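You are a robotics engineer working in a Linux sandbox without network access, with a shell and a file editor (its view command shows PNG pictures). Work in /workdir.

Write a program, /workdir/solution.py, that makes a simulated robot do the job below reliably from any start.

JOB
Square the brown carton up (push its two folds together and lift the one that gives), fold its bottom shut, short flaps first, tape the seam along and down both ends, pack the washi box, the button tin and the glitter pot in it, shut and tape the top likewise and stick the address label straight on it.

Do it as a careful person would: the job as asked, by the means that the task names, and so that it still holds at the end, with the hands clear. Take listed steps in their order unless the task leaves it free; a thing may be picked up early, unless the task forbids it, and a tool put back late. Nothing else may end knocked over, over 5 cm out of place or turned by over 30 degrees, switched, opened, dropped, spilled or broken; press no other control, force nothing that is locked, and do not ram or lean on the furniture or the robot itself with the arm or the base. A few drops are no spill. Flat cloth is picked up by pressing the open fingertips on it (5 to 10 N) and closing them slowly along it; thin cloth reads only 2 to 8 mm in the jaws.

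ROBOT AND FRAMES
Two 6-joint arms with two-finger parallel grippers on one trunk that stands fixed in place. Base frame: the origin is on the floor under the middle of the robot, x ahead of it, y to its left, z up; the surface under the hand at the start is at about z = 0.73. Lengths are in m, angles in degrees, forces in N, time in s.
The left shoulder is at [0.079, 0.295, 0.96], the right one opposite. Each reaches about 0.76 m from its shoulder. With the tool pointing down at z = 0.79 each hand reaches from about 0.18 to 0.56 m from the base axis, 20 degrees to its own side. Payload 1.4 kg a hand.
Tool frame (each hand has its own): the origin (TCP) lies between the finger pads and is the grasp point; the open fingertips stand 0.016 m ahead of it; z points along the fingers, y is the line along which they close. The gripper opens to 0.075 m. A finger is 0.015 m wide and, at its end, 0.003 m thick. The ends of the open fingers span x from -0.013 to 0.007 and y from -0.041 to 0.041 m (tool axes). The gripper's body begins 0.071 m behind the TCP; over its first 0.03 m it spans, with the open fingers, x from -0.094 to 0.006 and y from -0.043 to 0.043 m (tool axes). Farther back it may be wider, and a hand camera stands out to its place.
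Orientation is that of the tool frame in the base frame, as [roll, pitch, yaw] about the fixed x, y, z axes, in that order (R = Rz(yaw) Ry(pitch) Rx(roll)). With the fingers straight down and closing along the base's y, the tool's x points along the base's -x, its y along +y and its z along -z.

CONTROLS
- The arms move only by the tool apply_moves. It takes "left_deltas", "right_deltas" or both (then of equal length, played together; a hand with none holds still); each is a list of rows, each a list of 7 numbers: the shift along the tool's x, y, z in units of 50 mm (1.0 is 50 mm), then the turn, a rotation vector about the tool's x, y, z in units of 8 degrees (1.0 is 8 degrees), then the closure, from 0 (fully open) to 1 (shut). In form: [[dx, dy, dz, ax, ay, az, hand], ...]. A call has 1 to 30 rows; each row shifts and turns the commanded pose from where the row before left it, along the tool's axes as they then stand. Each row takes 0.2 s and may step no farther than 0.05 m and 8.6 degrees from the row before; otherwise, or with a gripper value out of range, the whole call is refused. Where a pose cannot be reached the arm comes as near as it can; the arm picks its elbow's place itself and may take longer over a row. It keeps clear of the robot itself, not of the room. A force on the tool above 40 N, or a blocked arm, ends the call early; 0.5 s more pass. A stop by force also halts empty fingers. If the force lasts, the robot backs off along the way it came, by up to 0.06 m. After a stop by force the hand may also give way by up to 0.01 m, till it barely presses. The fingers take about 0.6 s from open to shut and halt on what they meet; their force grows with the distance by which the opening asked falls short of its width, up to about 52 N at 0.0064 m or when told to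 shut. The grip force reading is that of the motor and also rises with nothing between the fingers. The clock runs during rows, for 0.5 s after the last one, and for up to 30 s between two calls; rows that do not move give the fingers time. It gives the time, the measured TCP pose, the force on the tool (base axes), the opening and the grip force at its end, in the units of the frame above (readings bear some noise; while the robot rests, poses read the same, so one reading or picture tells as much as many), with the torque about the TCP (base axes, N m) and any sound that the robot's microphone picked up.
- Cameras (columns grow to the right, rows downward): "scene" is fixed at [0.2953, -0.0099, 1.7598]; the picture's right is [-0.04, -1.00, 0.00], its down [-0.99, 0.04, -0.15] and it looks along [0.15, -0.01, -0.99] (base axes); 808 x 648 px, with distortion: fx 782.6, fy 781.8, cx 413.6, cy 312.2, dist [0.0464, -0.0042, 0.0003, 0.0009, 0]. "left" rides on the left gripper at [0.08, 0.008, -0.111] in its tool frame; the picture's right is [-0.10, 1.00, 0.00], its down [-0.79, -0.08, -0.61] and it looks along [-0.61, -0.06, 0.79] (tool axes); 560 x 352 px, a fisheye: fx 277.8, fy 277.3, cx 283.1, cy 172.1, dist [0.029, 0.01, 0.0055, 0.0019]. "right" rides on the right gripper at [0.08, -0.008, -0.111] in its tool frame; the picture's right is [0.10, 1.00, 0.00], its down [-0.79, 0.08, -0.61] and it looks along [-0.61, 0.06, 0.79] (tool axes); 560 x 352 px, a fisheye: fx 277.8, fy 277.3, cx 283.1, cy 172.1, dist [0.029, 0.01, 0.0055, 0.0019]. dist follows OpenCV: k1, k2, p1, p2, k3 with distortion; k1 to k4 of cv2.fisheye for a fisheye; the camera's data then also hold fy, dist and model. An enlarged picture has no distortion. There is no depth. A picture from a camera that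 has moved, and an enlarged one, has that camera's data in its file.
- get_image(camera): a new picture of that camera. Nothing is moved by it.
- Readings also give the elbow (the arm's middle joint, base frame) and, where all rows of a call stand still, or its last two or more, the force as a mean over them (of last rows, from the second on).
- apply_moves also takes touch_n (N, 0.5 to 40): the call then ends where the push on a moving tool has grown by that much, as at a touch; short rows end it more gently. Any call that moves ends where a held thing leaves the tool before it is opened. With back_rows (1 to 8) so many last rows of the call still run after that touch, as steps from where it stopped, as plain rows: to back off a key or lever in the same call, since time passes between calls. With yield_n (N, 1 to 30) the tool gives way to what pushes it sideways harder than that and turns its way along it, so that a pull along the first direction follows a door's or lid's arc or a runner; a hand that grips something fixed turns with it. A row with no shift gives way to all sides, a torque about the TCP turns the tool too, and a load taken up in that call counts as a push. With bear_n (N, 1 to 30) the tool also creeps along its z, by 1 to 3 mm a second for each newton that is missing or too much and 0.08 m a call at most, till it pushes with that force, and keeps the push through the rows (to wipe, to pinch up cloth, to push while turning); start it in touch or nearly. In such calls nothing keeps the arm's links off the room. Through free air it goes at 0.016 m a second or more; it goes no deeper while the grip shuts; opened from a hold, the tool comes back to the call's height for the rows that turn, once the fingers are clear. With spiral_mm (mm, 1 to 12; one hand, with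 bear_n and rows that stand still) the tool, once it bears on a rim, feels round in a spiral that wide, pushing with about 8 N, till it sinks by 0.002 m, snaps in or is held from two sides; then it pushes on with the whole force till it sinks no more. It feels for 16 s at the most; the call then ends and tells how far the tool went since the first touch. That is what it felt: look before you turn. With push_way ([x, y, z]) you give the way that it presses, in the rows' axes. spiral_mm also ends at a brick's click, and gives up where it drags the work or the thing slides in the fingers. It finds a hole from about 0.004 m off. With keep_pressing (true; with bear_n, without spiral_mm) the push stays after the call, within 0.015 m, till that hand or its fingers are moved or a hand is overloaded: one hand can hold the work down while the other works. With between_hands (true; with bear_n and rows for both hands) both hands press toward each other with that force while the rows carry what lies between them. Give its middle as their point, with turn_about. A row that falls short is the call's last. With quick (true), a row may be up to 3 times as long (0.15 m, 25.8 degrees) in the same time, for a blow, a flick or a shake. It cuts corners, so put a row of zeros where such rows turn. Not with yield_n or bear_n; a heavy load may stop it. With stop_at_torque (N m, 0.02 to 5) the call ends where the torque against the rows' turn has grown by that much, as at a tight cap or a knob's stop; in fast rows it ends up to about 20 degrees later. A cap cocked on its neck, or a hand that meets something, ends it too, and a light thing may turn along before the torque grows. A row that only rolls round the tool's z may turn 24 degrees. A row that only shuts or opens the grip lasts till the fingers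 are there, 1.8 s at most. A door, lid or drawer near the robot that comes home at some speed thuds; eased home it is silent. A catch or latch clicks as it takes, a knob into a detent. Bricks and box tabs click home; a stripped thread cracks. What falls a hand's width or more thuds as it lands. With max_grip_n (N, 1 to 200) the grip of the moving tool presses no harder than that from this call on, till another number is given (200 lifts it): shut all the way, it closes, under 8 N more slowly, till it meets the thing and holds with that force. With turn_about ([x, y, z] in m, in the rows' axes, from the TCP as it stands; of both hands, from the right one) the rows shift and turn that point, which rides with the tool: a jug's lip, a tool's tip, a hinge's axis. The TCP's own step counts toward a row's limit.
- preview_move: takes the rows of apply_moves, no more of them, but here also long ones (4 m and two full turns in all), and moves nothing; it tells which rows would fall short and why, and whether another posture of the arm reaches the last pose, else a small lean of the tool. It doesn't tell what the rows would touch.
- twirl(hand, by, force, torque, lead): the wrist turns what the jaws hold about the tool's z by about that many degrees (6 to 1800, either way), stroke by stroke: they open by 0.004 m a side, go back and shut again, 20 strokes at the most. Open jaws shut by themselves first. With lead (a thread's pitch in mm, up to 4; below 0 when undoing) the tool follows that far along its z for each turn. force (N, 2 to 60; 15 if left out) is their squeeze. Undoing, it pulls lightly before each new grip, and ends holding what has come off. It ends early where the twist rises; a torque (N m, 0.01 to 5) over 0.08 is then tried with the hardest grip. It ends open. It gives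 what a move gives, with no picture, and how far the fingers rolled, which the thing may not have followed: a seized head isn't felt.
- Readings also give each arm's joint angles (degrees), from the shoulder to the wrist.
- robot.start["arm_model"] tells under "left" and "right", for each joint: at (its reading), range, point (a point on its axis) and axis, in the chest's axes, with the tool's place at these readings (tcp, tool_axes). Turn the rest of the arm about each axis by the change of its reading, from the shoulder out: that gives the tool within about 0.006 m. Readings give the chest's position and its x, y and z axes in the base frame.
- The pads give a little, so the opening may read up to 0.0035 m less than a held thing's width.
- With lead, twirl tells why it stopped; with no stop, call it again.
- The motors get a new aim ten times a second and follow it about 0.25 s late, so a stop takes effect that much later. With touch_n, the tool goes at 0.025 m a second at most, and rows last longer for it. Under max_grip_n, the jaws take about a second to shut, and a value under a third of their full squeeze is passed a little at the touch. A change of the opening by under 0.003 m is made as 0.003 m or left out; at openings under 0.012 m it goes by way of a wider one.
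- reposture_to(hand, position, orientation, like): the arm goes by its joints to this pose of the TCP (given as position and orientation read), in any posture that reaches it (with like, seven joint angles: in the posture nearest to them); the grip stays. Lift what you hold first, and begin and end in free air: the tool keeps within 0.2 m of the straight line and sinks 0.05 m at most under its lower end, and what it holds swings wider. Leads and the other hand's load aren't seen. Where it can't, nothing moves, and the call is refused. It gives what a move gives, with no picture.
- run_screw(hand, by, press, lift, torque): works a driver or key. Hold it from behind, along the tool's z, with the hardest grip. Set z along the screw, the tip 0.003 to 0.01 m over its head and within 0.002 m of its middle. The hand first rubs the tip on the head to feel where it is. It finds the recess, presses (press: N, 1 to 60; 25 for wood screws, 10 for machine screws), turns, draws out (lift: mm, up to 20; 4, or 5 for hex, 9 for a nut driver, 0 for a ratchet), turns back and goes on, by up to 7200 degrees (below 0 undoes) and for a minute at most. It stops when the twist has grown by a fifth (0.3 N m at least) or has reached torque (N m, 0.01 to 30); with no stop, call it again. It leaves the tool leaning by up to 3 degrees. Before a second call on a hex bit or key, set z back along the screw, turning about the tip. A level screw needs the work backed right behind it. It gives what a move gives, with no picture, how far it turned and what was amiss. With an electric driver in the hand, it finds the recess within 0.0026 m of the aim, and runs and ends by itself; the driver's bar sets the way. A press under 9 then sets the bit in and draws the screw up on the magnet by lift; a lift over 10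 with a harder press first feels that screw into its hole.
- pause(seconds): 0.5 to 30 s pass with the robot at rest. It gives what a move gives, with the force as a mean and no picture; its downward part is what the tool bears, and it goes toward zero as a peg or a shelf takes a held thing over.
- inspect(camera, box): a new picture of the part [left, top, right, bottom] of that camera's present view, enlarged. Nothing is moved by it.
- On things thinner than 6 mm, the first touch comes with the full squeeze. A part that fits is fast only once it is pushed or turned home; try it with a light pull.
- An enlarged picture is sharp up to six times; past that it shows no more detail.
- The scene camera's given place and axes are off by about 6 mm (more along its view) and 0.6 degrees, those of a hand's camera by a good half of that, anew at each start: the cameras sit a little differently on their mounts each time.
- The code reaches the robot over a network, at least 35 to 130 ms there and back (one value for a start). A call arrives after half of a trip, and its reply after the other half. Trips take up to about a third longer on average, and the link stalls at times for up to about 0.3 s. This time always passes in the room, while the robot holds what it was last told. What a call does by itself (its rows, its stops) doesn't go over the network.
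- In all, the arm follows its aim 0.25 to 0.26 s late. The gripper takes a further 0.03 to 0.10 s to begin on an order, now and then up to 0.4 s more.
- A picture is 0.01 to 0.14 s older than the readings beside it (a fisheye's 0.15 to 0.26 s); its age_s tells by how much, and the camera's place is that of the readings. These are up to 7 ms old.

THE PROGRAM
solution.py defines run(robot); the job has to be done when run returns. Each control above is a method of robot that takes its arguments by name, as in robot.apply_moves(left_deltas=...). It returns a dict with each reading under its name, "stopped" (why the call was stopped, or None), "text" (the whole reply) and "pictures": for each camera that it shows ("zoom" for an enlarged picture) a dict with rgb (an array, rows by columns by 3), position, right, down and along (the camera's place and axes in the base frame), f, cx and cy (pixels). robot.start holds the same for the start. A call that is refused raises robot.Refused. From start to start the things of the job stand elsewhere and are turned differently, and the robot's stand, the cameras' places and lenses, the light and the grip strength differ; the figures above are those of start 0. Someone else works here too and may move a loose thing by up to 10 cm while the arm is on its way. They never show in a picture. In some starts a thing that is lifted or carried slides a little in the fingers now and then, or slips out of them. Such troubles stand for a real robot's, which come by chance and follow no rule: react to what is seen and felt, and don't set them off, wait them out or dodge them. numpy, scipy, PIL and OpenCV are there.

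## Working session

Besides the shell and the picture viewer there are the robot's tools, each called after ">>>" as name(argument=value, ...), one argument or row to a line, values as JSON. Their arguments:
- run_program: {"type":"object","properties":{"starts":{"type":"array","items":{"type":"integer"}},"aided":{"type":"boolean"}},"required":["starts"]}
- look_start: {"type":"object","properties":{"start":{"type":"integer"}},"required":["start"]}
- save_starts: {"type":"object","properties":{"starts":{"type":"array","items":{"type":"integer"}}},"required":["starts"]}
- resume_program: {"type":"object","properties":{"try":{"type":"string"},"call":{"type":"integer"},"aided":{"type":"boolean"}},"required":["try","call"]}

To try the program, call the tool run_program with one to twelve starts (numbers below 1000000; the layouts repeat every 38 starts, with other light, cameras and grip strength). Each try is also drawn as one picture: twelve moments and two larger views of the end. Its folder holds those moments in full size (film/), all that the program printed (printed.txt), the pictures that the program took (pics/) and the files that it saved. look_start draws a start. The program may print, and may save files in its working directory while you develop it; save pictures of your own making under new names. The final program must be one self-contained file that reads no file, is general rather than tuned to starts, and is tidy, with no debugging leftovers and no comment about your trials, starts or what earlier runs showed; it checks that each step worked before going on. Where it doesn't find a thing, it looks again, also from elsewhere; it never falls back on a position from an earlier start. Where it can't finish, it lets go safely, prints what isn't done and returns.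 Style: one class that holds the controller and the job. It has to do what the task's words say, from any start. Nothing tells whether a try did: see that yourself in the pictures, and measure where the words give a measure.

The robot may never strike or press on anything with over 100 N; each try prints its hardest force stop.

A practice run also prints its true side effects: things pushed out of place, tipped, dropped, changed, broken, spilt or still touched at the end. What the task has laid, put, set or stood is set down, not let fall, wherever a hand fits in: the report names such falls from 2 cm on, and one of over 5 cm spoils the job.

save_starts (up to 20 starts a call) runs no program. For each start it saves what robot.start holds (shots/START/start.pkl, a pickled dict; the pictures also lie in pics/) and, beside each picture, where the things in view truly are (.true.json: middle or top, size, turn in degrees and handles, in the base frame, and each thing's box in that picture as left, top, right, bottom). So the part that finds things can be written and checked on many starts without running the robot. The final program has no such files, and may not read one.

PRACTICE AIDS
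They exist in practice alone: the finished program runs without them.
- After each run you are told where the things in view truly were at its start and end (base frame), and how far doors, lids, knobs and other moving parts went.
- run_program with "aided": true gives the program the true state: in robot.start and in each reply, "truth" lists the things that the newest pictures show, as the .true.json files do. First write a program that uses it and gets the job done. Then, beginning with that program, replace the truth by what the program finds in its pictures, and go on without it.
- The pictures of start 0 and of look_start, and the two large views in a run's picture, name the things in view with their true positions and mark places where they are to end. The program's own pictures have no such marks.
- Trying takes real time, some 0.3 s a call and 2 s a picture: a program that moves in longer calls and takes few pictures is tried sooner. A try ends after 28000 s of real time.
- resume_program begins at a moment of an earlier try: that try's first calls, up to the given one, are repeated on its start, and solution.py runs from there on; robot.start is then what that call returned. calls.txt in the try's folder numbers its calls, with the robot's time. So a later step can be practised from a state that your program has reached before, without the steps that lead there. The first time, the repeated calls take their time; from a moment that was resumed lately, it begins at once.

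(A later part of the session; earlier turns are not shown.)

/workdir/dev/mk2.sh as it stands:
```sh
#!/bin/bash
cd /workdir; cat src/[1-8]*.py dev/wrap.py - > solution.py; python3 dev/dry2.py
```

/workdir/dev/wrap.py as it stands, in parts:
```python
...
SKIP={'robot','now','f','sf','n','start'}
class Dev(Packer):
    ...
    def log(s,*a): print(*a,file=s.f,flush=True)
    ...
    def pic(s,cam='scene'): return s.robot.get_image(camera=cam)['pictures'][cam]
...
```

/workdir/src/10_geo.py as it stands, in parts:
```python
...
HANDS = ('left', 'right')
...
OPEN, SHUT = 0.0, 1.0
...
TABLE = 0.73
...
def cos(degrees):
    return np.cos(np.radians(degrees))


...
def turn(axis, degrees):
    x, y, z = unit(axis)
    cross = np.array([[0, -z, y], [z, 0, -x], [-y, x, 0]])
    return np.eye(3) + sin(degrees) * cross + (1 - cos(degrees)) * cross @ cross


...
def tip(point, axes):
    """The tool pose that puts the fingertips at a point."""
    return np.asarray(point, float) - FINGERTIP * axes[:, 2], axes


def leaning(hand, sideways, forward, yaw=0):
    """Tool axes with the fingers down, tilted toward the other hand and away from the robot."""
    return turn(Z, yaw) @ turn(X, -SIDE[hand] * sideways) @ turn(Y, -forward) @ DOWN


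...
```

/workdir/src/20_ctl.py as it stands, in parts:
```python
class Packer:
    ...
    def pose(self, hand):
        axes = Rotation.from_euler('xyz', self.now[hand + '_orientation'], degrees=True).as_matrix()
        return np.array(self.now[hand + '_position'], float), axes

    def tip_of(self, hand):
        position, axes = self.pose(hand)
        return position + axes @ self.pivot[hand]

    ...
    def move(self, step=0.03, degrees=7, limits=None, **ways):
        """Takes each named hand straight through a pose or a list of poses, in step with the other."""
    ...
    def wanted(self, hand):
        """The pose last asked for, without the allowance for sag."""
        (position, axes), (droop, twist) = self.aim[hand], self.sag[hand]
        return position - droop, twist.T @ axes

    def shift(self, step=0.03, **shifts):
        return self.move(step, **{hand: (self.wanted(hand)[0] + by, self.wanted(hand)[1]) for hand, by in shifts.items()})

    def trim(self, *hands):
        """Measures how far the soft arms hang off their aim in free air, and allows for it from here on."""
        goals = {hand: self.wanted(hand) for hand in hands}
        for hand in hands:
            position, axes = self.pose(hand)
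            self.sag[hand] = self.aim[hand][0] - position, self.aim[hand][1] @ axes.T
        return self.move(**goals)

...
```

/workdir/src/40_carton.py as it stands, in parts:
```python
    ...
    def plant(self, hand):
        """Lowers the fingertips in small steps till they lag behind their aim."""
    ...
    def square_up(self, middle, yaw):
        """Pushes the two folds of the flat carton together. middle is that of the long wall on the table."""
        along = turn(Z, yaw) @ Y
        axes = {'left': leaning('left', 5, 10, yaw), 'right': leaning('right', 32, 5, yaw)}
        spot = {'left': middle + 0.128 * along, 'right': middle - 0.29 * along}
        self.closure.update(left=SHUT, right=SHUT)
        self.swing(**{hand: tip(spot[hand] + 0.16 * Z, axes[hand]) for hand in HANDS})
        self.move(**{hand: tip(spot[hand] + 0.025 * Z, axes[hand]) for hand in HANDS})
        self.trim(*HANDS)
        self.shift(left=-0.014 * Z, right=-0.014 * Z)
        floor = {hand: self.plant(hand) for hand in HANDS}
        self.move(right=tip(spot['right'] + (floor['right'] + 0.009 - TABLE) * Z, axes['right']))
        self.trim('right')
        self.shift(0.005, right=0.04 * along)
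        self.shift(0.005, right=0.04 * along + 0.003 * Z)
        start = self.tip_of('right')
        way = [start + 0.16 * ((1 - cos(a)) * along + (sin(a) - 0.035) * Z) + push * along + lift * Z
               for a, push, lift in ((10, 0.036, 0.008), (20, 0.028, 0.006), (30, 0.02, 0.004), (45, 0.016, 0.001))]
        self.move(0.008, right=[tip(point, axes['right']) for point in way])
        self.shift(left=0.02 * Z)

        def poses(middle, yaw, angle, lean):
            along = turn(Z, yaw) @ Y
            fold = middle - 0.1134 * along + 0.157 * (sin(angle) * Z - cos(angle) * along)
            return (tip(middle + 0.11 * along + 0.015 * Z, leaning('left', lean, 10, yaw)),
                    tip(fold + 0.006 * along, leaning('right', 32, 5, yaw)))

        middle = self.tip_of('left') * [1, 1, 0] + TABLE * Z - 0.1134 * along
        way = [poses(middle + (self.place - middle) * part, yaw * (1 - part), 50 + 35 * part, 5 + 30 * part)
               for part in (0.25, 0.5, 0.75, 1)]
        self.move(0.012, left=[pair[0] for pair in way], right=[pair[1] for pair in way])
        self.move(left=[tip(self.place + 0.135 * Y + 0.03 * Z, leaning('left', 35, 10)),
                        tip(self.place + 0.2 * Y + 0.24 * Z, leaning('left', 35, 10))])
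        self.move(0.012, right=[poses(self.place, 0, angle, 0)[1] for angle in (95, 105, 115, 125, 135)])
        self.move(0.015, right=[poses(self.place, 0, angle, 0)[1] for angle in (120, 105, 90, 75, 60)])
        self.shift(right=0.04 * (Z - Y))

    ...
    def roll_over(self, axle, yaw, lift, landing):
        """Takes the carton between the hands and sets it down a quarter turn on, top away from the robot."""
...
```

```bash
cd /workdir; dev/lg 90 150
```

```text
runs/040_start22
  1 3 square_up:sw l [481  33 892] e [-5 -1  2] [0 1 0] F [-8  4 -2] o 0 m 9 
  1 3 square_up:sw r [ 481 -384  890] e [2 0 0] [-1  0 -1] F [-8  4 -2] o 0 m 6 
      wall 2 B [0,-999,0,0] T [0,-999,0,0] [0.442,-0.094,0.813] -91.0 0
  2 4 square_up:mo l [481  33 758] e [-5 -1  3] [0 1 0] F [0 0 2] o 0 m 40 
  2 4 square_up:mo r [ 476 -382  759] e [-3  2  4] [ 0  1 -1] F [-1 -1  2] o 0 m 26 
  3 6 square_up:tr l [489  33 754] e [ 2 -1 -1] [-1  0  0] F [0 0 1] o 0 m 42 
  3 6 square_up:tr r [ 482 -384  754] e [ 3  0 -1] [0 0 0] F [-6  3  1] o 0 m 26 
  4 6 square_up:sh l [489  34 742] e [3 0 1] [ 0 -1  0] F [-1  1  2] o 0 m 43 
  4 6 square_up:sh r [ 482 -384  740] e [ 3  0 -1] [0 0 0] F [-1  0  2] o 0 m 28 
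  5 7 plant:sh l [489  35 737] e [3 1 0] [ 0 -1  0] F [0 0 3] o 0 m 43 
  6 8 plant:sh l [489  34 733] e [3 0 0] [ 0 -1  0] F [-5  3  4] o 0 m 44 
  7 8 plant:sh l [489  35 732] e [3 1 3] [0 0 0] F [-3  0  8] o 0 m 44 
  8 9 plant:sh l [489  35 732] e [2 1 7] [0 0 0] F [ 0  0 13] o 0 m 44 
  9 10 plant:sh r [ 483 -385  736] e [ 4 -1 -1] [ 0 -1  0] F [-1  0  1] o 0 m 29 
 10 11 plant:sh r [ 483 -384  734] e [4 0 1] [ 0 -1  0] F [-4  1  5] o 0 m 29 
 11 12 plant:sh r [ 484 -383  733] e [5 1 4] [ 1 -1  0] F [-8  3  9] o 0 m 30 
 12 12 plant:sh r [ 484 -380  732] e [5 4 7] [ 2 -2  1] F [-6  3 12] o 0 m 30 
 13 13 square_up:mo r [ 484 -383  735] e [ 5  1 -6] [ 0 -1  1] F [ 6 -3 -2] o 0 m 28 
 14 14 square_up:tr r [ 478 -384  742] e [-1  0  1] [0 0 0] F [-2  1 -1] o 0 m 28 
 15 16 square_up:sh r [ 476 -348  741] e [-4 -4 -1] [-1  0  0] F [ 6 -4 -3] o 0 m 35 
      wall 2 B [0,-999,0,0] T [0,-999,0,0] [0.444,-0.077,0.813] -92.0 0
 16 19 square_up:sh r [ 478 -339  737] e [ -3 -35  -7] [-9  0  1] F [  2 -16   4] o 0 m 40 
      wall 2 B [0,-999,0,0] T [0,-999,0,0] [0.445,-0.073,0.814] -92.0 0
 17 22 square_up:mo r [ 483 -301  837] e [  4 -26  -9] [-7 -2  1] F [ 1 -9  2] o 0 m 28 
      wall 41 B [0,-999,0,0] T [0,-999,0,0] [0.446,-0.074,0.814] -91.0 0
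 18 23 square_up:sh l [488  44 736] e [ 2 10 -9] [2 0 0] F [ 7 -2 -4] o 0 m 43 
      wall 42 B [0,-999,0,0] T [0,-999,0,0] [0.446,-0.062,0.816] -92.0 0
 19 26 square_up:mo l [477  44 736] e [17 54 -9] [13 -3  2] F [-5  4  6] o 10 m 63 stopped in row 8 (left hand): the force on the tool passed its limi
 19 26 square_up:mo r [ 458 -254  882] e [ -2 -13  -4] [-3  0  0] F [-4  0 -1] o 0 m 26 stopped in row 8 (left hand): the force on the tool passed its
      wall 60 B [0,-999,1,0] T [0,-999,0,0] [0.429,-0.064,0.821] -94.0 2
 20 28 square_up:mo l [470  82 960] e [ 10   2 -10] [ 1 -2  0] F [ 0  0 -2] o 0 m 34  stops so far:1, the hardest at 43 N
      wall 50 B [0,-999,1,0] T [0,-999,0,0] [0.424,-0.052,0.964] -93.0 33
 21 32 square_up:mo r [ 456 -122  844] e [-4 -6  3] [-1  0  0] F [-1 -2  0] o 0 m 46  stops so far:1, the hardest at 43 N
      wall 106 B [0,-999,1,0] T [0,-999,0,0] [0.418,-0.028,0.884] -97.0 69
 22 36 square_up:mo r [ 459 -308  868] e [-1 -2  2] [-1  0 -1] F [-6  2 -1] o 0 m 22  stops so far:1, the hardest at 43 N
      wall 36 B [0,-999,1,0] T [0,-999,1,0] [0.391,0.04,0.816] -86.0 1
 23 37 square_up:sh r [ 464 -350  907] e [ 4 -4  1] [-1 -1 -1] F [-6  2  0] o 0 m 8  stops so far:1, the hardest at 43 N
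 24 get_image scene
{'name': 'brown carton', 'centre': [0.433, 0.045, 0.734], 'size': [0.22, 0.096, 0.004], 'yaw': -86.0, 'tilt': 1, 'foot_top_z': [0.73, 0.739]}
 25 39 roll_over:sw l [421 188 926] e [-1  0 -4] [1 1 0] F [5 1 2] o 0 m 42  stops so far:1, the hardest at 43 N
 25 39 roll_over:sw r [ 442 -140  924] e [-3 -2 -6] [-1  1  0] F [ 3  0 -2] o 56 m 32  stops so far:1, the hardest at 43 N
      wall 36 B [0,1,1,0] T [0,0,1,0] [0.391,0.04,0.816] -86.0 1
 26 41 roll_over:mo l [416 175 810] e [-6  2  0] [ 1  1 -1] F [0 0 2] o 0 m 50  stops so far:1, the hardest at 43 N
 26 41 roll_over:mo r [ 439 -121  809] e [-4  2 -1] [1 2 0] F [-1 -1  2] o 56 m 3  stops so far:1, the hardest at 43 N
      wall 20 B [0,1,1,0] T [0,0,1,0] [0.392,0.054,0.829] -85.0 9
 27 42 roll_over:tr l [426 173 808] e [ 4  0 -2] [ 0 -1  0] F [-1 -1  2] o 0 m 50  stops so far:1, the hardest at 43 N
 27 42 roll_over:tr r [ 445 -124  813] e [2 0 3] [ 0 -2  0] F [-1  1 -4] o 56 m 7  stops so far:1, the hardest at 43 N
      wall 20 B [0,1,1,0] T [0,0,1,0] [0.392,0.058,0.825] -85.0 7
 28 44 roll_over:mo l [428 112 808] e [ 1 -4 -2] [-1 -1 -1] F [-4  1  2] o 0 m 53  stops so far:1, the hardest at 43 N
 28 44 roll_over:mo r [440 -66 812] e [0 0 2] [-1 -2  0] F [-1 -2  3] o 56 m 3  stops so far:1, the hardest at 43 N
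      wall 18 B [0,1,1,0] T [0,0,1,0] [0.392,0.059,0.828] -86.0 8
 29 48 through:mo l [461 -31 853] e [ 1 -3 -2] [ 0 -1  0] F [0 0 3] o 0 m 59  stops so far:1, the hardest at 43 N
 29 48 through:mo r [ 465 -211  861] e [5 1 6] [ 0 -2 -1] F [0 0 1] o 56 m 21  stops so far:1, the hardest at 43 N
      wall 19 B [0,1,1,0] T [0,0,1,0] [0.394,0.069,0.817] -87.0 2
 30 50 roll_over:mo l [467  22 847] e [ 7 -2 -8] [ 0 -1  1] F [ 5 -2 -1] o 0 m 56  stops so far:1, the hardest at 43 N
 30 50 roll_over:mo r [ 466 -263  857] e [6 1 2] [ 0 -3 -1] F [-5  3  1] o 56 m 11  stops so far:1, the hardest at 43 N
 31 52 roll_over:mo l [471  39 942] e [11 -4 -8] [ 0 -2  1] F [ 0 -1 -2] o 0 m 46  stops so far:1, the hardest at 43 N
 31 52 roll_over:mo r [ 463 -285  946] e [ 3 -1 -4] [-1 -1 -1] F [ 4 -2  0] o 56 m 13  stops so far:1, the hardest at 43 N
 32 get_image scene
```

```bash
cd /workdir; python3 - <<'E'
s=open('src/40_carton.py').read()
s=s.replace("(30, 0.02, 0.004), (45, 0.016, 0.001))]","(30, 0.02, 0.004), (45, 0.016, 0.001), (60, 0.012, -0.002))]")
s=s.replace("        self.shift(left=0.02 * Z)\n","        self.move(left=tip(self.tip_of('left') + 0.03 * Z, leaning('left', 15, 10, yaw)))\n")
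s=s.replace("tip(middle + 0.11 * along + 0.015 * Z,","tip(middle + (0.111 - 0.028 * cos(angle)) * along + 0.028 * Z,")
s=s.replace("- 0.1134 * along\n        way","- 0.1 * along\n        way")
s=s.replace("50 + 35 * part, 5 + 30 * part","60 + 25 * part, 15 + 20 * part")
open('src/40_carton.py','w').write(s)
E
dev/mk2.sh <<'E'
def run(robot):
    b=Dev(robot);t=b.truth['brown carton']
    b.place=np.array([0.46,-0.12,TABLE])
    b.square_up(np.array([*t['centre'][:2],TABLE]),t['yaw']+90);b.pic()
    t=b.truth['brown carton'];b.log(t)
    b.roll_over(np.array([*t['centre'][:2],0.81])-0.02*Y,t['yaw']+90,0.175,b.place+0.125*Z);b.pic()
E
```

```text
dry ok 30 calls 52 s
```

>>> run_program(
  starts=[22],
  aided=true,
)

```text
start 22: the program ran to its end; ended at 52 s after 32 calls; force stops 0; side effects: none; picture: runs/041_start22/film.png
truly, at the start (base frame, m): brown carton middle [0.484, -0.094, 0.732], turned -91.0 degrees; washi box middle [0.57, 0.227, 0.75], turned -108.0 degrees; brown carton inside top [0.442, -0.094, 0.813], turned -91.0 degrees; button tin middle [0.664, 0.248, 0.752], turned -95.0 degrees; glitter pot middle [0.641, 0.162, 0.761], turned -105.0 degrees; address label middle [0.765, 0.175, 0.811], turned -105.0 degrees; brown carton left bottom flap middle [0.4, -0.063, 0.738], turned to 0.0 degrees (shut 90.0, open 0.0); brown carton front bottom flap middle [0.395, -0.093, 0.732], turned to 0.0 degrees (shut 90.0, open 0.0); brown carton back bottom flap middle [0.393, -0.253, 0.741], turned to 0.0 degrees (shut 90.0, open 0.0); brown carton left wall middle [0.485, -0.064, 0.738], turned to 2.0 degrees (shut 90.0, open 0.0); brown carton back wall middle [0.482, -0.254, 0.741], turned to 178.0 degrees (shut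 90.0, open 0.0); brown carton left top flap middle [0.57, -0.065, 0.738], turned to 0.0 degrees (shut 90.0, open 0.0); brown carton front top flap middle [0.573, -0.095, 0.732], turned to 0.0 degrees (shut 90.0, open 0.0); brown carton back top flap middle [0.571, -0.255, 0.741], turned to 0.0 degrees (shut 90.0, open 0.0)
truly, at the end (base frame, m): brown carton middle [0.486, -0.08, 0.732], turned -91.0 degrees; washi box middle [0.57, 0.227, 0.75], turned -108.0 degrees; brown carton inside top [0.444, -0.079, 0.813], turned -91.0 degrees; button tin middle [0.664, 0.248, 0.752], turned -95.0 degrees; glitter pot middle [0.641, 0.162, 0.761], turned -105.0 degrees; address label middle [0.765, 0.175, 0.811], turned -105.0 degrees; brown carton back wall middle [0.483, -0.24, 0.741], turned to 178.0 degrees (shut 90.0, open 0.0); brown carton left wall middle [0.487, -0.05, 0.738], turned to 2.0 degrees (shut 90.0, open 0.0); brown carton back bottom flap middle [0.394, -0.238, 0.741], turned to 0.0 degrees (shut 90.0, open 0.0); brown carton left bottom flap middle [0.402, -0.048, 0.738], turned to 0.0 degrees (shut 90.0, open 0.0); brown carton back top flap middle [0.572, -0.242, 0.741], turned to 0.0 degrees (shut 90.0, open 0.0); brown carton left top flap middle [0.572, -0.052, 0.738], turned to 0.0 degrees (shut 90.0, open 0.0); brown carton front bottom flap middle [0.397, -0.078, 0.732], turned to 0.0 degrees (shut 90.0, open 0.0); brown carton front top flap middle [0.575, -0.082, 0.732], turned to 0.0 degrees (shut 90.0, open 0.0); red tape gun middle [0.55, -0.472, 0.759], turned -21.0 degrees; card mat middle [0.696, 0.193, 0.733], turned -105.0 degrees
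truly, parts that move: brown carton left bottom flap turns from 90 (shut) to 0 (open) degrees: 0 at the start, 0 to 0 on the way, 0 at the end; brown carton front bottom flap turns from 90 (shut) to 0 (open) degrees: 0 at the start, 0 to 0 on the way, 0 at the end; brown carton back bottom flap turns from 90 (shut) to 0 (open) degrees: 0 at the start, 0 to 0 on the way, 0 at the end; brown carton left wall turns from 90 (shut) to 0 (open) degrees: 2 at the start, 2 to 2 on the way, 2 at the end; brown carton back wall turns from 90 (shut) to 0 (open) degrees: 178 at the start, 178 to 178 on the way, 178 at the end; brown carton left top flap turns from 90 (shut) to 0 (open) degrees: 0 at the start, 0 to 0 on the way, 0 at the end; brown carton front top flap turns from 90 (shut) to 0 (open) degrees: 0 at the start, 0 to 0 on the way, 0 at the end; brown carton back top flap turns from 90 (shut) to 0 (open) degrees: 0 at the start, 0 to 0 on the way, 0 at the end
```

```bash
cd /workdir; dev/lg 48 130
```

```text
runs/041_start22
  1 3 square_up:sw l [481  33 892] e [-5 -1  2] [0 1 0] F [-8  4 -2] o 0 m 9 
  1 3 square_up:sw r [ 481 -384  890] e [2 0 0] [-1  0 -1] F [-8  4 -2] o 0 m 6 
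      wall 2 B [0,-999,0,0] T [0,-999,0,0] [0.442,-0.094,0.813] -91.0 0
  2 4 square_up:mo l [481  33 758] e [-5 -1  3] [0 1 0] F [0 0 2] o 0 m 40 
  2 4 square_up:mo r [ 476 -382  759] e [-3  2  4] [ 0  1 -1] F [-1 -1  2] o 0 m 26 
  3 6 square_up:tr l [489  33 754] e [ 2 -1 -1] [-1  0  0] F [0 0 1] o 0 m 42 
  3 6 square_up:tr r [ 482 -384  754] e [ 3  0 -1] [0 0 0] F [-6  3  1] o 0 m 26 
  4 6 square_up:sh l [489  34 742] e [3 0 1] [ 0 -1  0] F [-1  1  2] o 0 m 43 
  4 6 square_up:sh r [ 482 -384  740] e [ 3  0 -1] [0 0 0] F [-1  0  2] o 0 m 28 
  5 7 plant:sh l [489  35 737] e [3 1 0] [ 0 -1  0] F [0 0 3] o 0 m 43 
  6 8 plant:sh l [489  34 733] e [3 0 0] [0 0 0] F [-5  3  4] o 0 m 44 
  7 9 plant:sh l [489  35 732] e [2 1 3] [0 0 0] F [-1  0  8] o 0 m 44 
  8 10 plant:sh l [488  35 731] e [2 1 6] [0 0 0] F [-1  0 14] o 0 m 44 
  9 10 plant:sh r [ 483 -385  736] e [ 4 -1 -1] [ 0 -1  0] F [ 0 -1  2] o 0 m 29 
 10 11 plant:sh r [ 483 -384  734] e [4 0 1] [ 0 -1  0] F [-3  0  4] o 0 m 29 
 11 12 plant:sh r [ 484 -383  733] e [5 1 4] [ 1 -1  0] F [-7  3 10] o 0 m 30 
 12 13 plant:sh r [ 484 -381  732] e [5 3 7] [ 1 -1  1] F [-3  0 12] o 0 m 30 
 13 13 square_up:mo r [ 483 -383  735] e [ 4  1 -6] [ 0 -1  1] F [ 5 -4 -3] o 0 m 28 
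 14 14 square_up:tr r [ 480 -385  741] e [ 1 -1 -1] [0 0 1] F [ 3 -2 -3] o 0 m 27 
 15 16 square_up:sh r [ 477 -347  742] e [-3 -3  0] [0 1 0] F [ 6 -3 -2] o 0 m 34 
      wall 2 B [0,-999,0,0] T [0,-999,0,0] [0.444,-0.081,0.815] -91.0 1
 16 19 square_up:sh r [ 477 -306  745] e [-3 -2  1] [-1  1  0] F [ 6 -3 -2] o 0 m 40 
      wall 2 B [0,-999,0,0] T [0,-999,0,0] [0.444,-0.079,0.813] -91.0 0
 17 24 square_up:mo r [ 478 -217  875] e [-1 -3 -1] [0 0 0] F [ 1  0 -3] o 0 m 29 
 18 25 square_up:mo l [492  42 753] e [ 4  7 -8] [ 2 -1  1] F [ 6 -2 -1] o 0 m 51 
 19 27 square_up:mo l [462  -5 749] e [ 2  6 -9] [2 0 0] F [ 5 -2 -3] o 0 m 63 
 19 27 square_up:mo r [ 458 -242  887] e [-2 -1  1] [0 1 0] F [ 6 -1  0] o 0 m 26 
 20 30 square_up:mo l [472  81 965] e [12  1 -5] [ 0 -2  1] F [ 1 -1 -1] o 0 m 34 
 21 33 square_up:mo r [ 458 -118  847] e [-2 -2  6] [0 0 1] F [ 1 -1  2] o 0 m 45 
 22 37 square_up:mo r [ 460 -308  869] e [ 0 -2  3] [-1  0 -1] F [-6  2 -1] o 0 m 21 
 23 38 square_up:sh r [ 465 -349  908] e [ 5 -3  2] [-1 -1 -1] F [-6  3  0] o 0 m 7 
 24 get_image scene
{'name': 'brown carton', 'centre': [0.486, -0.08, 0.732], 'size': [0.22, 0.096, 0.004], 'yaw': -91.0, 'tilt': 0, 'foot_top_z': [0.
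 25 41 roll_over:sw l [487  66 931] e [-2  2  1] [1 0 0] F [-2  0  0] o 0 m 41 
 25 41 roll_over:sw r [ 481 -263  922] e [-2  1 -8] [-1  1  0] F [ 3 -1 -2] o 56 m 20 
 26 42 roll_over:mo l [485  52 813] e [-3  3  3] [0 0 0] F [1 1 2] o 0 m 54 
 26 42 roll_over:mo r [ 483 -247  808] e [ 0  1 -2] [0 1 0] F [-2  1  4] o 56 m 10 
 27 43 roll_over:tr l [489  48 809] e [ 1 -1 -1] [0 0 0] F [-4  1  1] o 0 m 54 
 27 43 roll_over:tr r [ 485 -249  810] e [ 1 -1  0] [ 0 -1  0] F [-1  0  4] o 56 m 8 
 28 45 roll_over:mo l [487 -12 809] e [ 0 -3 -1] [ 0  0 -1] F [-6  2  1] o 0 m 57 
 28 45 roll_over:mo r [ 481 -192  810] e [-3  0  0] [ 0 -1  1] F [ 1  0 -4] o 56 m 6 
 29 49 through:mo l [459 -30 854] e [-1 -2 -1] [0 1 0] F [-1  0  2] o 0 m 59 
 29 49 through:mo r [ 461 -210  863] e [1 1 8] [ 1 -1  0] F [0 0 1] o 56 m 19 
 30 51 roll_over:mo l [464  21 849] e [ 4 -2 -6] [0 0 1] F [ 6 -3 -1] o 0 m 56 
 30 51 roll_over:mo r [ 463 -262  858] e [3 1 3] [ 0 -2 -1] F [-6  2  2] o 56 m 9 
 31 52 roll_over:mo l [469  38 943] e [ 9 -5 -7] [ 0 -1  1] F [ 1  0 -1] o 0 m 45 
 31 52 roll_over:mo r [ 459 -283  948] e [-1  0 -2] [-1  1  0] F [ 4 -3  1] o 56 m 10 
 32 get_image scene
```

```bash
cd /workdir; python3 - <<'E'
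s=open('src/40_carton.py').read()
a=s.index("        self.move(right=tip(spot['right'] + (floor");b=s.index("        start = self.tip_of('right')")
s=s[:a]+'''        self.move(right=tip(spot['right'] + (floor['right'] + 0.007 - TABLE) * Z, axes['right']))
        for _ in range(14):
            lag = (self.wanted('right')[0] - self.pose('right')[0]) @ along
            if lag > 0.024:
                break
            self.shift(0.006, right=0.011 * along + 0.7 * (floor['right'] + 0.0025 - self.tip_of('right')[2]) * Z)
'''+s[b:]
s=s.replace("'right': leaning('right', 32, 5, yaw)}","'right': leaning('right', 25, 5, yaw)}")
open('src/40_carton.py','w').write(s)
E
cat > dev/lg <<'E'
#!/bin/bash
cd /workdir; d=$(ls -d runs/* | sort -V | tail -1); [ -n "$3" ] && d=$(ls -d runs/$3_*); echo $d; f=$(find $d -name log.txt); sed 's/\[ */[/g; s/  */ /g; s/-999/?/g' $f | cut -c1-${2:-200} | tail -${1:-60}
E
dev/mk2.sh <<'E'
def run(robot):
    b=Dev(robot);t=b.truth['brown carton']
    b.place=np.array([0.46,-0.12,TABLE])
    b.square_up(np.array([*t['centre'][:2],TABLE]),t['yaw']+90);b.pic()
    t=b.truth['brown carton'];b.log(t)
    b.roll_over(np.array([*t['centre'][:2],0.81])-0.02*Y,t['yaw']+90,0.175,b.place+0.125*Z);b.pic()
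E
```

```text
dry ok 41 calls 62 s
```

>>> run_program(
  starts=[22],
  aided=true,
)

```text
start 22: the program ran to its end; ended at 55 s after 37 calls; force stops 1, the hardest at 43 N; side effects: none; picture: runs/042_start22/film.png
truly, at the start (base frame, m): brown carton middle [0.484, -0.094, 0.732], turned -91.0 degrees; washi box middle [0.57, 0.227, 0.75], turned -108.0 degrees; brown carton inside top [0.442, -0.094, 0.813], turned -91.0 degrees; button tin middle [0.664, 0.248, 0.752], turned -95.0 degrees; glitter pot middle [0.641, 0.162, 0.761], turned -105.0 degrees; address label middle [0.765, 0.175, 0.811], turned -105.0 degrees; brown carton left bottom flap middle [0.4, -0.063, 0.738], turned to 0.0 degrees (shut 90.0, open 0.0); brown carton front bottom flap middle [0.395, -0.093, 0.732], turned to 0.0 degrees (shut 90.0, open 0.0); brown carton back bottom flap middle [0.393, -0.253, 0.741], turned to 0.0 degrees (shut 90.0, open 0.0); brown carton left wall middle [0.485, -0.064, 0.738], turned to 2.0 degrees (shut 90.0, open 0.0); brown carton back wall middle [0.482, -0.254, 0.741], turned to 178.0 degrees (shut 90.0, open 0.0); brown carton left top flap middle [0.57, -0.065, 0.738], turned to 0.0 degrees (shut 90.0, open 0.0); brown carton front top flap middle [0.573, -0.095, 0.732], turned to 0.0 degrees (shut 90.0, open 0.0); brown carton back top flap middle [0.571, -0.255, 0.741], turned to 0.0 degrees (shut 90.0, open 0.0)
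truly, at the end (base frame, m): brown carton middle [0.477, 0.078, 0.749], turned -91.0 degrees; washi box middle [0.572, 0.232, 0.75], turned -105.0 degrees; brown carton inside top [0.434, 0.066, 0.83], turned -91.0 degrees; button tin middle [0.664, 0.248, 0.752], turned -95.0 degrees; glitter pot middle [0.641, 0.162, 0.761], turned -105.0 degrees; address label middle [0.765, 0.175, 0.811], turned -105.0 degrees; brown carton left wall middle [0.478, 0.108, 0.786], turned to 20.1 degrees (shut 90.0, open 0.0); brown carton left bottom flap middle [0.393, 0.111, 0.785], turned to 0.1 degrees (shut 90.0, open 0.0); brown carton left top flap middle [0.563, 0.106, 0.785], turned to 0.3 degrees (shut 90.0, open 0.0); brown carton back wall middle [0.473, -0.079, 0.784], turned to 159.9 degrees (shut 90.0, open 0.0); brown carton front bottom flap middle [0.388, 0.081, 0.749], turned to 0.1 degrees (shut 90.0, open 0.0); brown carton back bottom flap middle [0.384, -0.077, 0.784], turned to -0.0 degrees (shut 90.0, open 0.0); brown carton front top flap middle [0.566, 0.076, 0.749], turned to 0.3 degrees (shut 90.0, open 0.0); brown carton back top flap middle [0.562, -0.082, 0.783], turned to 0.1 degrees (shut 90.0, open 0.0); brown carton right wall middle [0.472, -0.11, 0.747], turned to 20.1 degrees (shut 90.0, open 0.0); brown carton right bottom flap middle [0.387, -0.107, 0.748], turned to 0.9 degrees (shut 90.0, open 0.0)
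truly, parts that move: brown carton left bottom flap turns from 90 (shut) to 0 (open) degrees: 0 at the start, 0 to 0.1 on the way, 0.1 at the end; brown carton front bottom flap turns from 90 (shut) to 0 (open) degrees: 0 at the start, 0 to 0.1 on the way, 0.1 at the end; brown carton back bottom flap turns from 90 (shut) to 0 (open) degrees: 0 at the start, 0 to 0 on the way, -0 at the end; brown carton left wall turns from 90 (shut) to 0 (open) degrees: 2 at the start, 2 to 112.2 on the way, 20.1 at the end; brown carton back wall turns from 90 (shut) to 0 (open) degrees: 178 at the start, 67.8 to 178 on the way, 159.9 at the end; brown carton left top flap turns from 90 (shut) to 0 (open) degrees: 0 at the start, 0 to 0.3 on the way, 0.3 at the end; brown carton front top flap turns from 90 (shut) to 0 (open) degrees: 0 at the start, 0 to 0.4 on the way, 0.3 at the end; brown carton back top flap turns from 90 (shut) to 0 (open) degrees: 0 at the start, 0 to 0.1 on the way, 0.1 at the end
```

```bash
cd /workdir; dev/lg 50 130
```

```text
runs/042_start22
 11 11 plant:sh r [483 -386 729] e [4 -2 0] [0 -1 0] F [-4 2 4] o 0 m 36 
 12 12 plant:sh r [483 -384 728] e [4 0 3] [1 -1 0] F [-5 1 10] o 0 m 36 
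 13 13 plant:sh r [483 -384 727] e [4 0 6] [1 -1 0] F [-3 -2 14] o 0 m 37 
 14 14 square_up:mo r [483 -383 730] e [4 1 -4] [1 -1 0] F [4 -3 -1] o 0 m 35 
 15 15 square_up:sh r [482 -376 730] e [3 -3 -4] [0 -1 1] F [5 -4 -1] o 0 m 37 
 16 16 square_up:sh r [483 -370 730] e [3 -8 -4] [-1 -1 1] F [5 -6 3] o 0 m 38 
 17 17 square_up:sh r [483 -361 730] e [4 -10 -4] [-1 -1 1] F [4 -7 3] o 0 m 40 
 wall 2 B [0,?,0,0] T [0,?,0,0] [0.442,-0.093,0.813] -91.0 0
 18 18 square_up:sh r [484 -350 729] e [4 -10 -5] [-2 -1 1] F [2 -7 5] o 0 m 41 
 wall 2 B [0,?,0,0] T [0,?,0,0] [0.441,-0.083,0.813] -90.0 0
 19 18 square_up:sh r [484 -343 730] e [4 -14 -5] [-2 -1 1] F [4 -9 5] o 0 m 42 
 wall 2 B [0,?,0,0] T [0,?,0,0] [0.441,-0.076,0.814] -90.0 0
 20 20 square_up:sh r [484 -342 729] e [4 -24 -5] [-5 -2 2] F [1 -13 8] o 0 m 44 
 21 20 square_up:sh r [484 -340 729] e [4 -33 -6] [-7 -1 2] F [2 -15 10] o 0 m 45 
 22 25 square_up:mo r [505 -312 842] e [19 -64 -18] [-15 -5 3] F [1 -22 4] o 0 m 29 
 wall 2 B [0,?,0,0] T [0,?,0,0] [0.447,-0.044,0.842] -87.0 17
 23 26 square_up:mo l [484 76 745] e [-4 38 -16] [9 1 1] F [7 4 -5] o 0 m 51 
 wall 2 B [0,?,0,0] T [0,?,0,0] [0.443,-0.003,0.853] -87.0 17
 24 29 square_up:mo l [466 79 734] e [6 90 -24] [22 -1 2] F [0 5 7] o 9 m 63 stopped in row 9 (left hand): the force on the tool p
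 24 29 square_up:mo r [471 -271 871] e [11 -30 -15] [-8 -3 1] F [-2 -6 2] o 0 m 28 stopped in row 9 (left hand): the force on the 
 wall 2 B [0,?,0,0] T [0,?,0,0] [0.42,0.004,0.85] -89.0 22
 25 32 square_up:mo l [469 89 956] e [9 9 -14] [3 -2 0] F [0 4 -1] o 0 m 34 stops so far:1, the hardest at 43 N
 wall 2 B [0,?,0,0] T [0,?,0,0] [0.427,-0.036,1.009] -89.0 13
 26 36 square_up:mo r [463 -108 849] e [3 9 8] [2 -1 0] F [0 -2 2] o 0 m 48 stops so far:1, the hardest at 43 N
 wall 112 B [0,?,0,0] T [0,?,0,0] [0.417,-0.029,0.881] -92.0 71
 27 39 square_up:mo r [464 -294 865] e [4 12 -1] [2 0 -1] F [-5 2 0] o 0 m 23 stops so far:1, the hardest at 43 N
 wall 38 B [0,?,0,0] T [0,?,0,0] [0.428,0.04,0.816] -90.0 2
 28 40 square_up:sh r [469 -338 902] e [9 8 -4] [2 -2 -1] F [-6 2 0] o 0 m 9 stops so far:1, the hardest at 43 N
 29 get_image scene
{'name': 'brown carton', 'centre': [0.47, 0.042, 0.735], 'size': [0.22, 0.096, 0.004], 'yaw': -90.0, 'tilt': 2, 'foot_top_z': [0.7
 30 43 roll_over:sw l [471 184 928] e [1 -1 -2] [1 0 0] F [-2 0 1] o 0 m 33 stops so far:1, the hardest at 43 N
 30 43 roll_over:sw r [470 -134 935] e [0 8 5] [2 1 -1] F [2 0 0] o 56 m 29 stops so far:1, the hardest at 43 N
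 wall 38 B [0,1,0,0] T [0,1,0,0] [0.428,0.04,0.816] -90.0 2
 31 45 roll_over:mo l [465 168 809] e [-5 -2 -1] [0 1 -1] F [0 0 1] o 0 m 49 stops so far:1, the hardest at 43 N
 31 45 roll_over:mo r [467 -110 818] e [-3 16 8] [3 3 0] F [-1 -2 4] o 56 m 4 stops so far:1, the hardest at 43 N
 wall 21 B [0,1,0,0] T [0,1,0,0] [0.433,0.061,0.83] -91.0 9
 32 46 roll_over:tr l [472 169 808] e [2 -1 -2] [0 0 0] F [-4 -1 2] o 0 m 49 stops so far:1, the hardest at 43 N
 32 46 roll_over:tr r [476 -126 816] e [6 0 6] [0 -2 -1] F [-1 0 3] o 56 m 7 stops so far:1, the hardest at 43 N
 wall 22 B [0,1,0,0] T [0,1,0,0] [0.433,0.061,0.83] -91.0 9
 33 47 roll_over:mo l [470 113 809] e [0 -1 -1] [-1 0 0] F [2 0 0] o 0 m 51 stops so far:1, the hardest at 43 N
 33 47 roll_over:mo r [472 -69 817] e [2 0 7] [-1 -3 0] F [-1 0 3] o 56 m 5 stops so far:1, the hardest at 43 N
 wall 19 B [0,1,0,0] T [0,1,0,0] [0.434,0.066,0.83] -91.0 9
 34 52 through:mo l [460 -29 858] e [0 0 3] [0 0 0] F [0 0 2] o 0 m 59 stops so far:1, the hardest at 43 N
 34 52 through:mo r [463 -213 856] e [3 -1 1] [0 -1 -1] F [-1 0 1] o 56 m 20 stops so far:1, the hardest at 43 N
 wall 20 B [0,1,0,0] T [0,1,0,0] [0.434,0.066,0.83] -91.0 9
 35 54 roll_over:mo l [464 23 852] e [4 0 -3] [0 0 1] F [6 -3 -1] o 0 m 56 stops so far:1, the hardest at 43 N
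 35 54 roll_over:mo r [467 -265 851] e [7 -1 -4] [0 -3 -1] F [-6 3 1] o 56 m 11 stops so far:1, the hardest at 43 N
 36 55 roll_over:mo l [469 42 948] e [9 -1 -2] [0 -2 1] F [0 -1 -3] o 0 m 45 stops so far:1, the hardest at 43 N
 36 55 roll_over:mo r [465 -291 939] e [5 -8 -11] [-1 -1 0] F [2 0 -1] o 56 m 12 stops so far:1, the hardest at 43 N
 37 get_image scene
```

```bash
cd /workdir; dev/mk2.sh <<'E'
def run(robot):
    b=Dev(robot);b.watch=False;b.closure.update(left=SHUT,right=SHUT);log=b.log;b.log=lambda *a:None;SKIP.add('log')
    for ll in(5,18,32):
      for rl,h in((-5,0.002),(8,0.002),(18,0.002),(8,0.006),(30,0.006)):
        t=b.truth['brown carton'];yaw=t['yaw']+90;middle=np.array([*t['centre'][:2],TABLE]);along=turn(Z,yaw)@Y
        axes={'left':leaning('left',ll,10,yaw),'right':leaning('right',rl,5,yaw)}
        spot={'left':middle+0.116*along,'right':middle-0.285*along}
        b.move(**{k:tip(spot[k]+0.025*Z,axes[k]) for k in HANDS});b.trim(*HANDS)
        b.shift(left=-0.018*Z,right=-0.018*Z)
        floor={k:b.plant(k) for k in HANDS}
        b.move(right=tip(spot['right']+(floor['right']+0.004+h-TABLE)*Z,axes['right']))
        for _ in range(8):
            lag=(b.wanted('right')[0]-b.pose('right')[0])@along
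            if lag>0.024: break
            b.shift(0.007,right=0.014*along+0.7*(floor['right']+h-b.tip_of('right')[2])*Z)
        z=b.tip_of('right')[2]-floor['right'];out=[]
        for k in range(2):
            b.shift(0.008,right=0.022*Z);out.append((b.truth.get('brown carton left wall',{}).get('now'),b.truth['brown carton']['tilt']))
        log(b.n,'left',ll,'right',rl,h,'z',round(z*1000,1),'lag',round(lag*1000),'F',np.round(b.now['right_contact_force']),out)
        b.shift(0.012,right=-0.04*Z);b.shift(right=-0.05*along);b.shift(left=0.012*along+0.035*Z,right=0.02*Z)
E
```

```text
dry ok 345 calls 351 s
```

>>> run_program(
  starts=[22],
  aided=true,
)

```text
start 22: the program ran to its end; ended at 309 s after 318 calls; force stops 0; side effects: none; picture: runs/043_start22/film.png
truly, at the start (base frame, m): brown carton middle [0.484, -0.094, 0.732], turned -91.0 degrees; washi box middle [0.57, 0.227, 0.75], turned -108.0 degrees; brown carton inside top [0.442, -0.094, 0.813], turned -91.0 degrees; button tin middle [0.664, 0.248, 0.752], turned -95.0 degrees; glitter pot middle [0.641, 0.162, 0.761], turned -105.0 degrees; address label middle [0.765, 0.175, 0.811], turned -105.0 degrees; brown carton left bottom flap middle [0.4, -0.063, 0.738], turned to 0.0 degrees (shut 90.0, open 0.0); brown carton front bottom flap middle [0.395, -0.093, 0.732], turned to 0.0 degrees (shut 90.0, open 0.0); brown carton back bottom flap middle [0.393, -0.253, 0.741], turned to 0.0 degrees (shut 90.0, open 0.0); brown carton left wall middle [0.485, -0.064, 0.738], turned to 2.0 degrees (shut 90.0, open 0.0); brown carton back wall middle [0.482, -0.254, 0.741], turned to 178.0 degrees (shut 90.0, open 0.0); brown carton left top flap middle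 [0.57, -0.065, 0.738], turned to 0.0 degrees (shut 90.0, open 0.0); brown carton front top flap middle [0.573, -0.095, 0.732], turned to 0.0 degrees (shut 90.0, open 0.0); brown carton back top flap middle [0.571, -0.255, 0.741], turned to 0.0 degrees (shut 90.0, open 0.0)
truly, at the end (base frame, m): brown carton middle [0.503, 0.022, 0.732], turned -81.0 degrees; washi box middle [0.576, 0.251, 0.75], turned -112.0 degrees; brown carton inside top [0.461, 0.016, 0.814], turned -81.0 degrees; button tin middle [0.671, 0.266, 0.752], turned -99.0 degrees; glitter pot middle [0.641, 0.181, 0.761], turned -109.0 degrees; address label middle [0.767, 0.185, 0.811], turned -109.0 degrees; brown carton left wall middle [0.498, 0.052, 0.738], turned to 2.0 degrees (shut 90.0, open 0.0); brown carton right wall middle [0.533, -0.165, 0.735], turned to 2.0 degrees (shut 90.0, open 0.0); brown carton left top flap middle [0.582, 0.066, 0.738], turned to 0.2 degrees (shut 90.0, open 0.0); brown carton left bottom flap middle [0.414, 0.039, 0.738], turned to 0.2 degrees (shut 90.0, open 0.0); brown carton right bottom flap middle [0.449, -0.179, 0.735], turned to -0.0 degrees (shut 90.0, open 0.0); brown carton back wall middle [0.528, -0.135, 0.741], turned to 178.0 degrees (shut 90.0, open 0.0); brown carton front top flap middle [0.59, 0.036, 0.732], turned to -0.0 degrees (shut 90.0, open 0.0); brown carton back bottom flap middle [0.44, -0.15, 0.741], turned to 0.4 degrees (shut 90.0, open 0.0); brown carton front bottom flap middle [0.415, 0.008, 0.732], turned to 0.1 degrees (shut 90.0, open 0.0); brown carton back top flap middle [0.616, -0.121, 0.741], turned to 0.4 degrees (shut 90.0, open 0.0)
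truly, parts that move: brown carton left bottom flap turns from 90 (shut) to 0 (open) degrees: 0 at the start, 0 to 0.2 on the way, 0.2 at the end; brown carton front bottom flap turns from 90 (shut) to 0 (open) degrees: 0 at the start, 0 to 0.2 on the way, 0.1 at the end; brown carton back bottom flap turns from 90 (shut) to 0 (open) degrees: 0 at the start, 0 to 0.4 on the way, 0.4 at the end; brown carton left wall turns from 90 (shut) to 0 (open) degrees: 2 at the start, 2 to 2 on the way, 2 at the end; brown carton back wall turns from 90 (shut) to 0 (open) degrees: 178 at the start, 178 to 178 on the way, 178 at the end; brown carton left top flap turns from 90 (shut) to 0 (open) degrees: 0 at the start, 0 to 0.2 on the way, 0.2 at the end; brown carton front top flap turns from 90 (shut) to 0 (open) degrees: 0 at the start, -0.1 to 0.2 on the way, -0 at the end; brown carton back top flap turns from 90 (shut) to 0 (open) degrees: 0 at the start, 0 to 0.4 on the way, 0.4 at the end
```

```bash
cd /workdir; dev/lg 50 130
```

```text
runs/043_start22
17 left 5 right -5 0.002 z 5.4 lag 32 F [1. -10. -2.] [(2.0, 3), (2.0, 7)]
37 left 5 right 8 0.002 z 2.7 lag 26 F [1. -9. -2.] [(2.0, 2), (2.0, 6)]
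59 left 5 right 18 0.002 z 1.8 lag 27 F [2. -10. -3.] [(2.0, 2), (2.0, 5)]
81 left 5 right 8 0.006 z 6.8 lag 28 F [2. -8. -2.] [(2.0, 2), (2.0, 6)]
103 left 5 right 30 0.006 z 2.4 lag 32 F [2. -13. -1.] [(2.0, 2), (2.0, 6)]
125 left 18 right -5 0.002 z 5.4 lag 34 F [2. -8. -2.] [(2.0, 3), (2.0, 6)]
145 left 18 right 8 0.002 z 1.9 lag 26 F [2. -9. -2.] [(2.0, 2), (2.0, 6)]
167 left 18 right 18 0.002 z 1.8 lag 27 F [3. -10. -2.] [(2.0, 2), (2.0, 5)]
188 left 18 right 8 0.006 z 6.6 lag 27 F [1. -6. -3.] [(2.0, 3), (2.0, 6)]
209 left 18 right 30 0.006 z 2.5 lag 24 F [1. -9. -3.] [(2.0, 2), (2.0, 5)]
231 left 32 right -5 0.002 z 6.4 lag 32 F [2. -7. -2.] [(2.0, 3), (2.0, 6)]
252 left 32 right 8 0.002 z 2.1 lag 27 F [4. -10. -2.] [(2.0, 2), (2.0, 5)]
272 left 32 right 18 0.002 z 1.3 lag 27 F [0. -9. -3.] [(2.0, 2), (2.0, 5)]
294 left 32 right 8 0.006 z 7.3 lag 28 F [-0. -7. -1.] [(2.0, 2), (2.0, 6)]
315 left 32 right 30 0.006 z 2.9 lag 24 F [2. -8. -2.] [(2.0, 2), (2.0, 6)]
```

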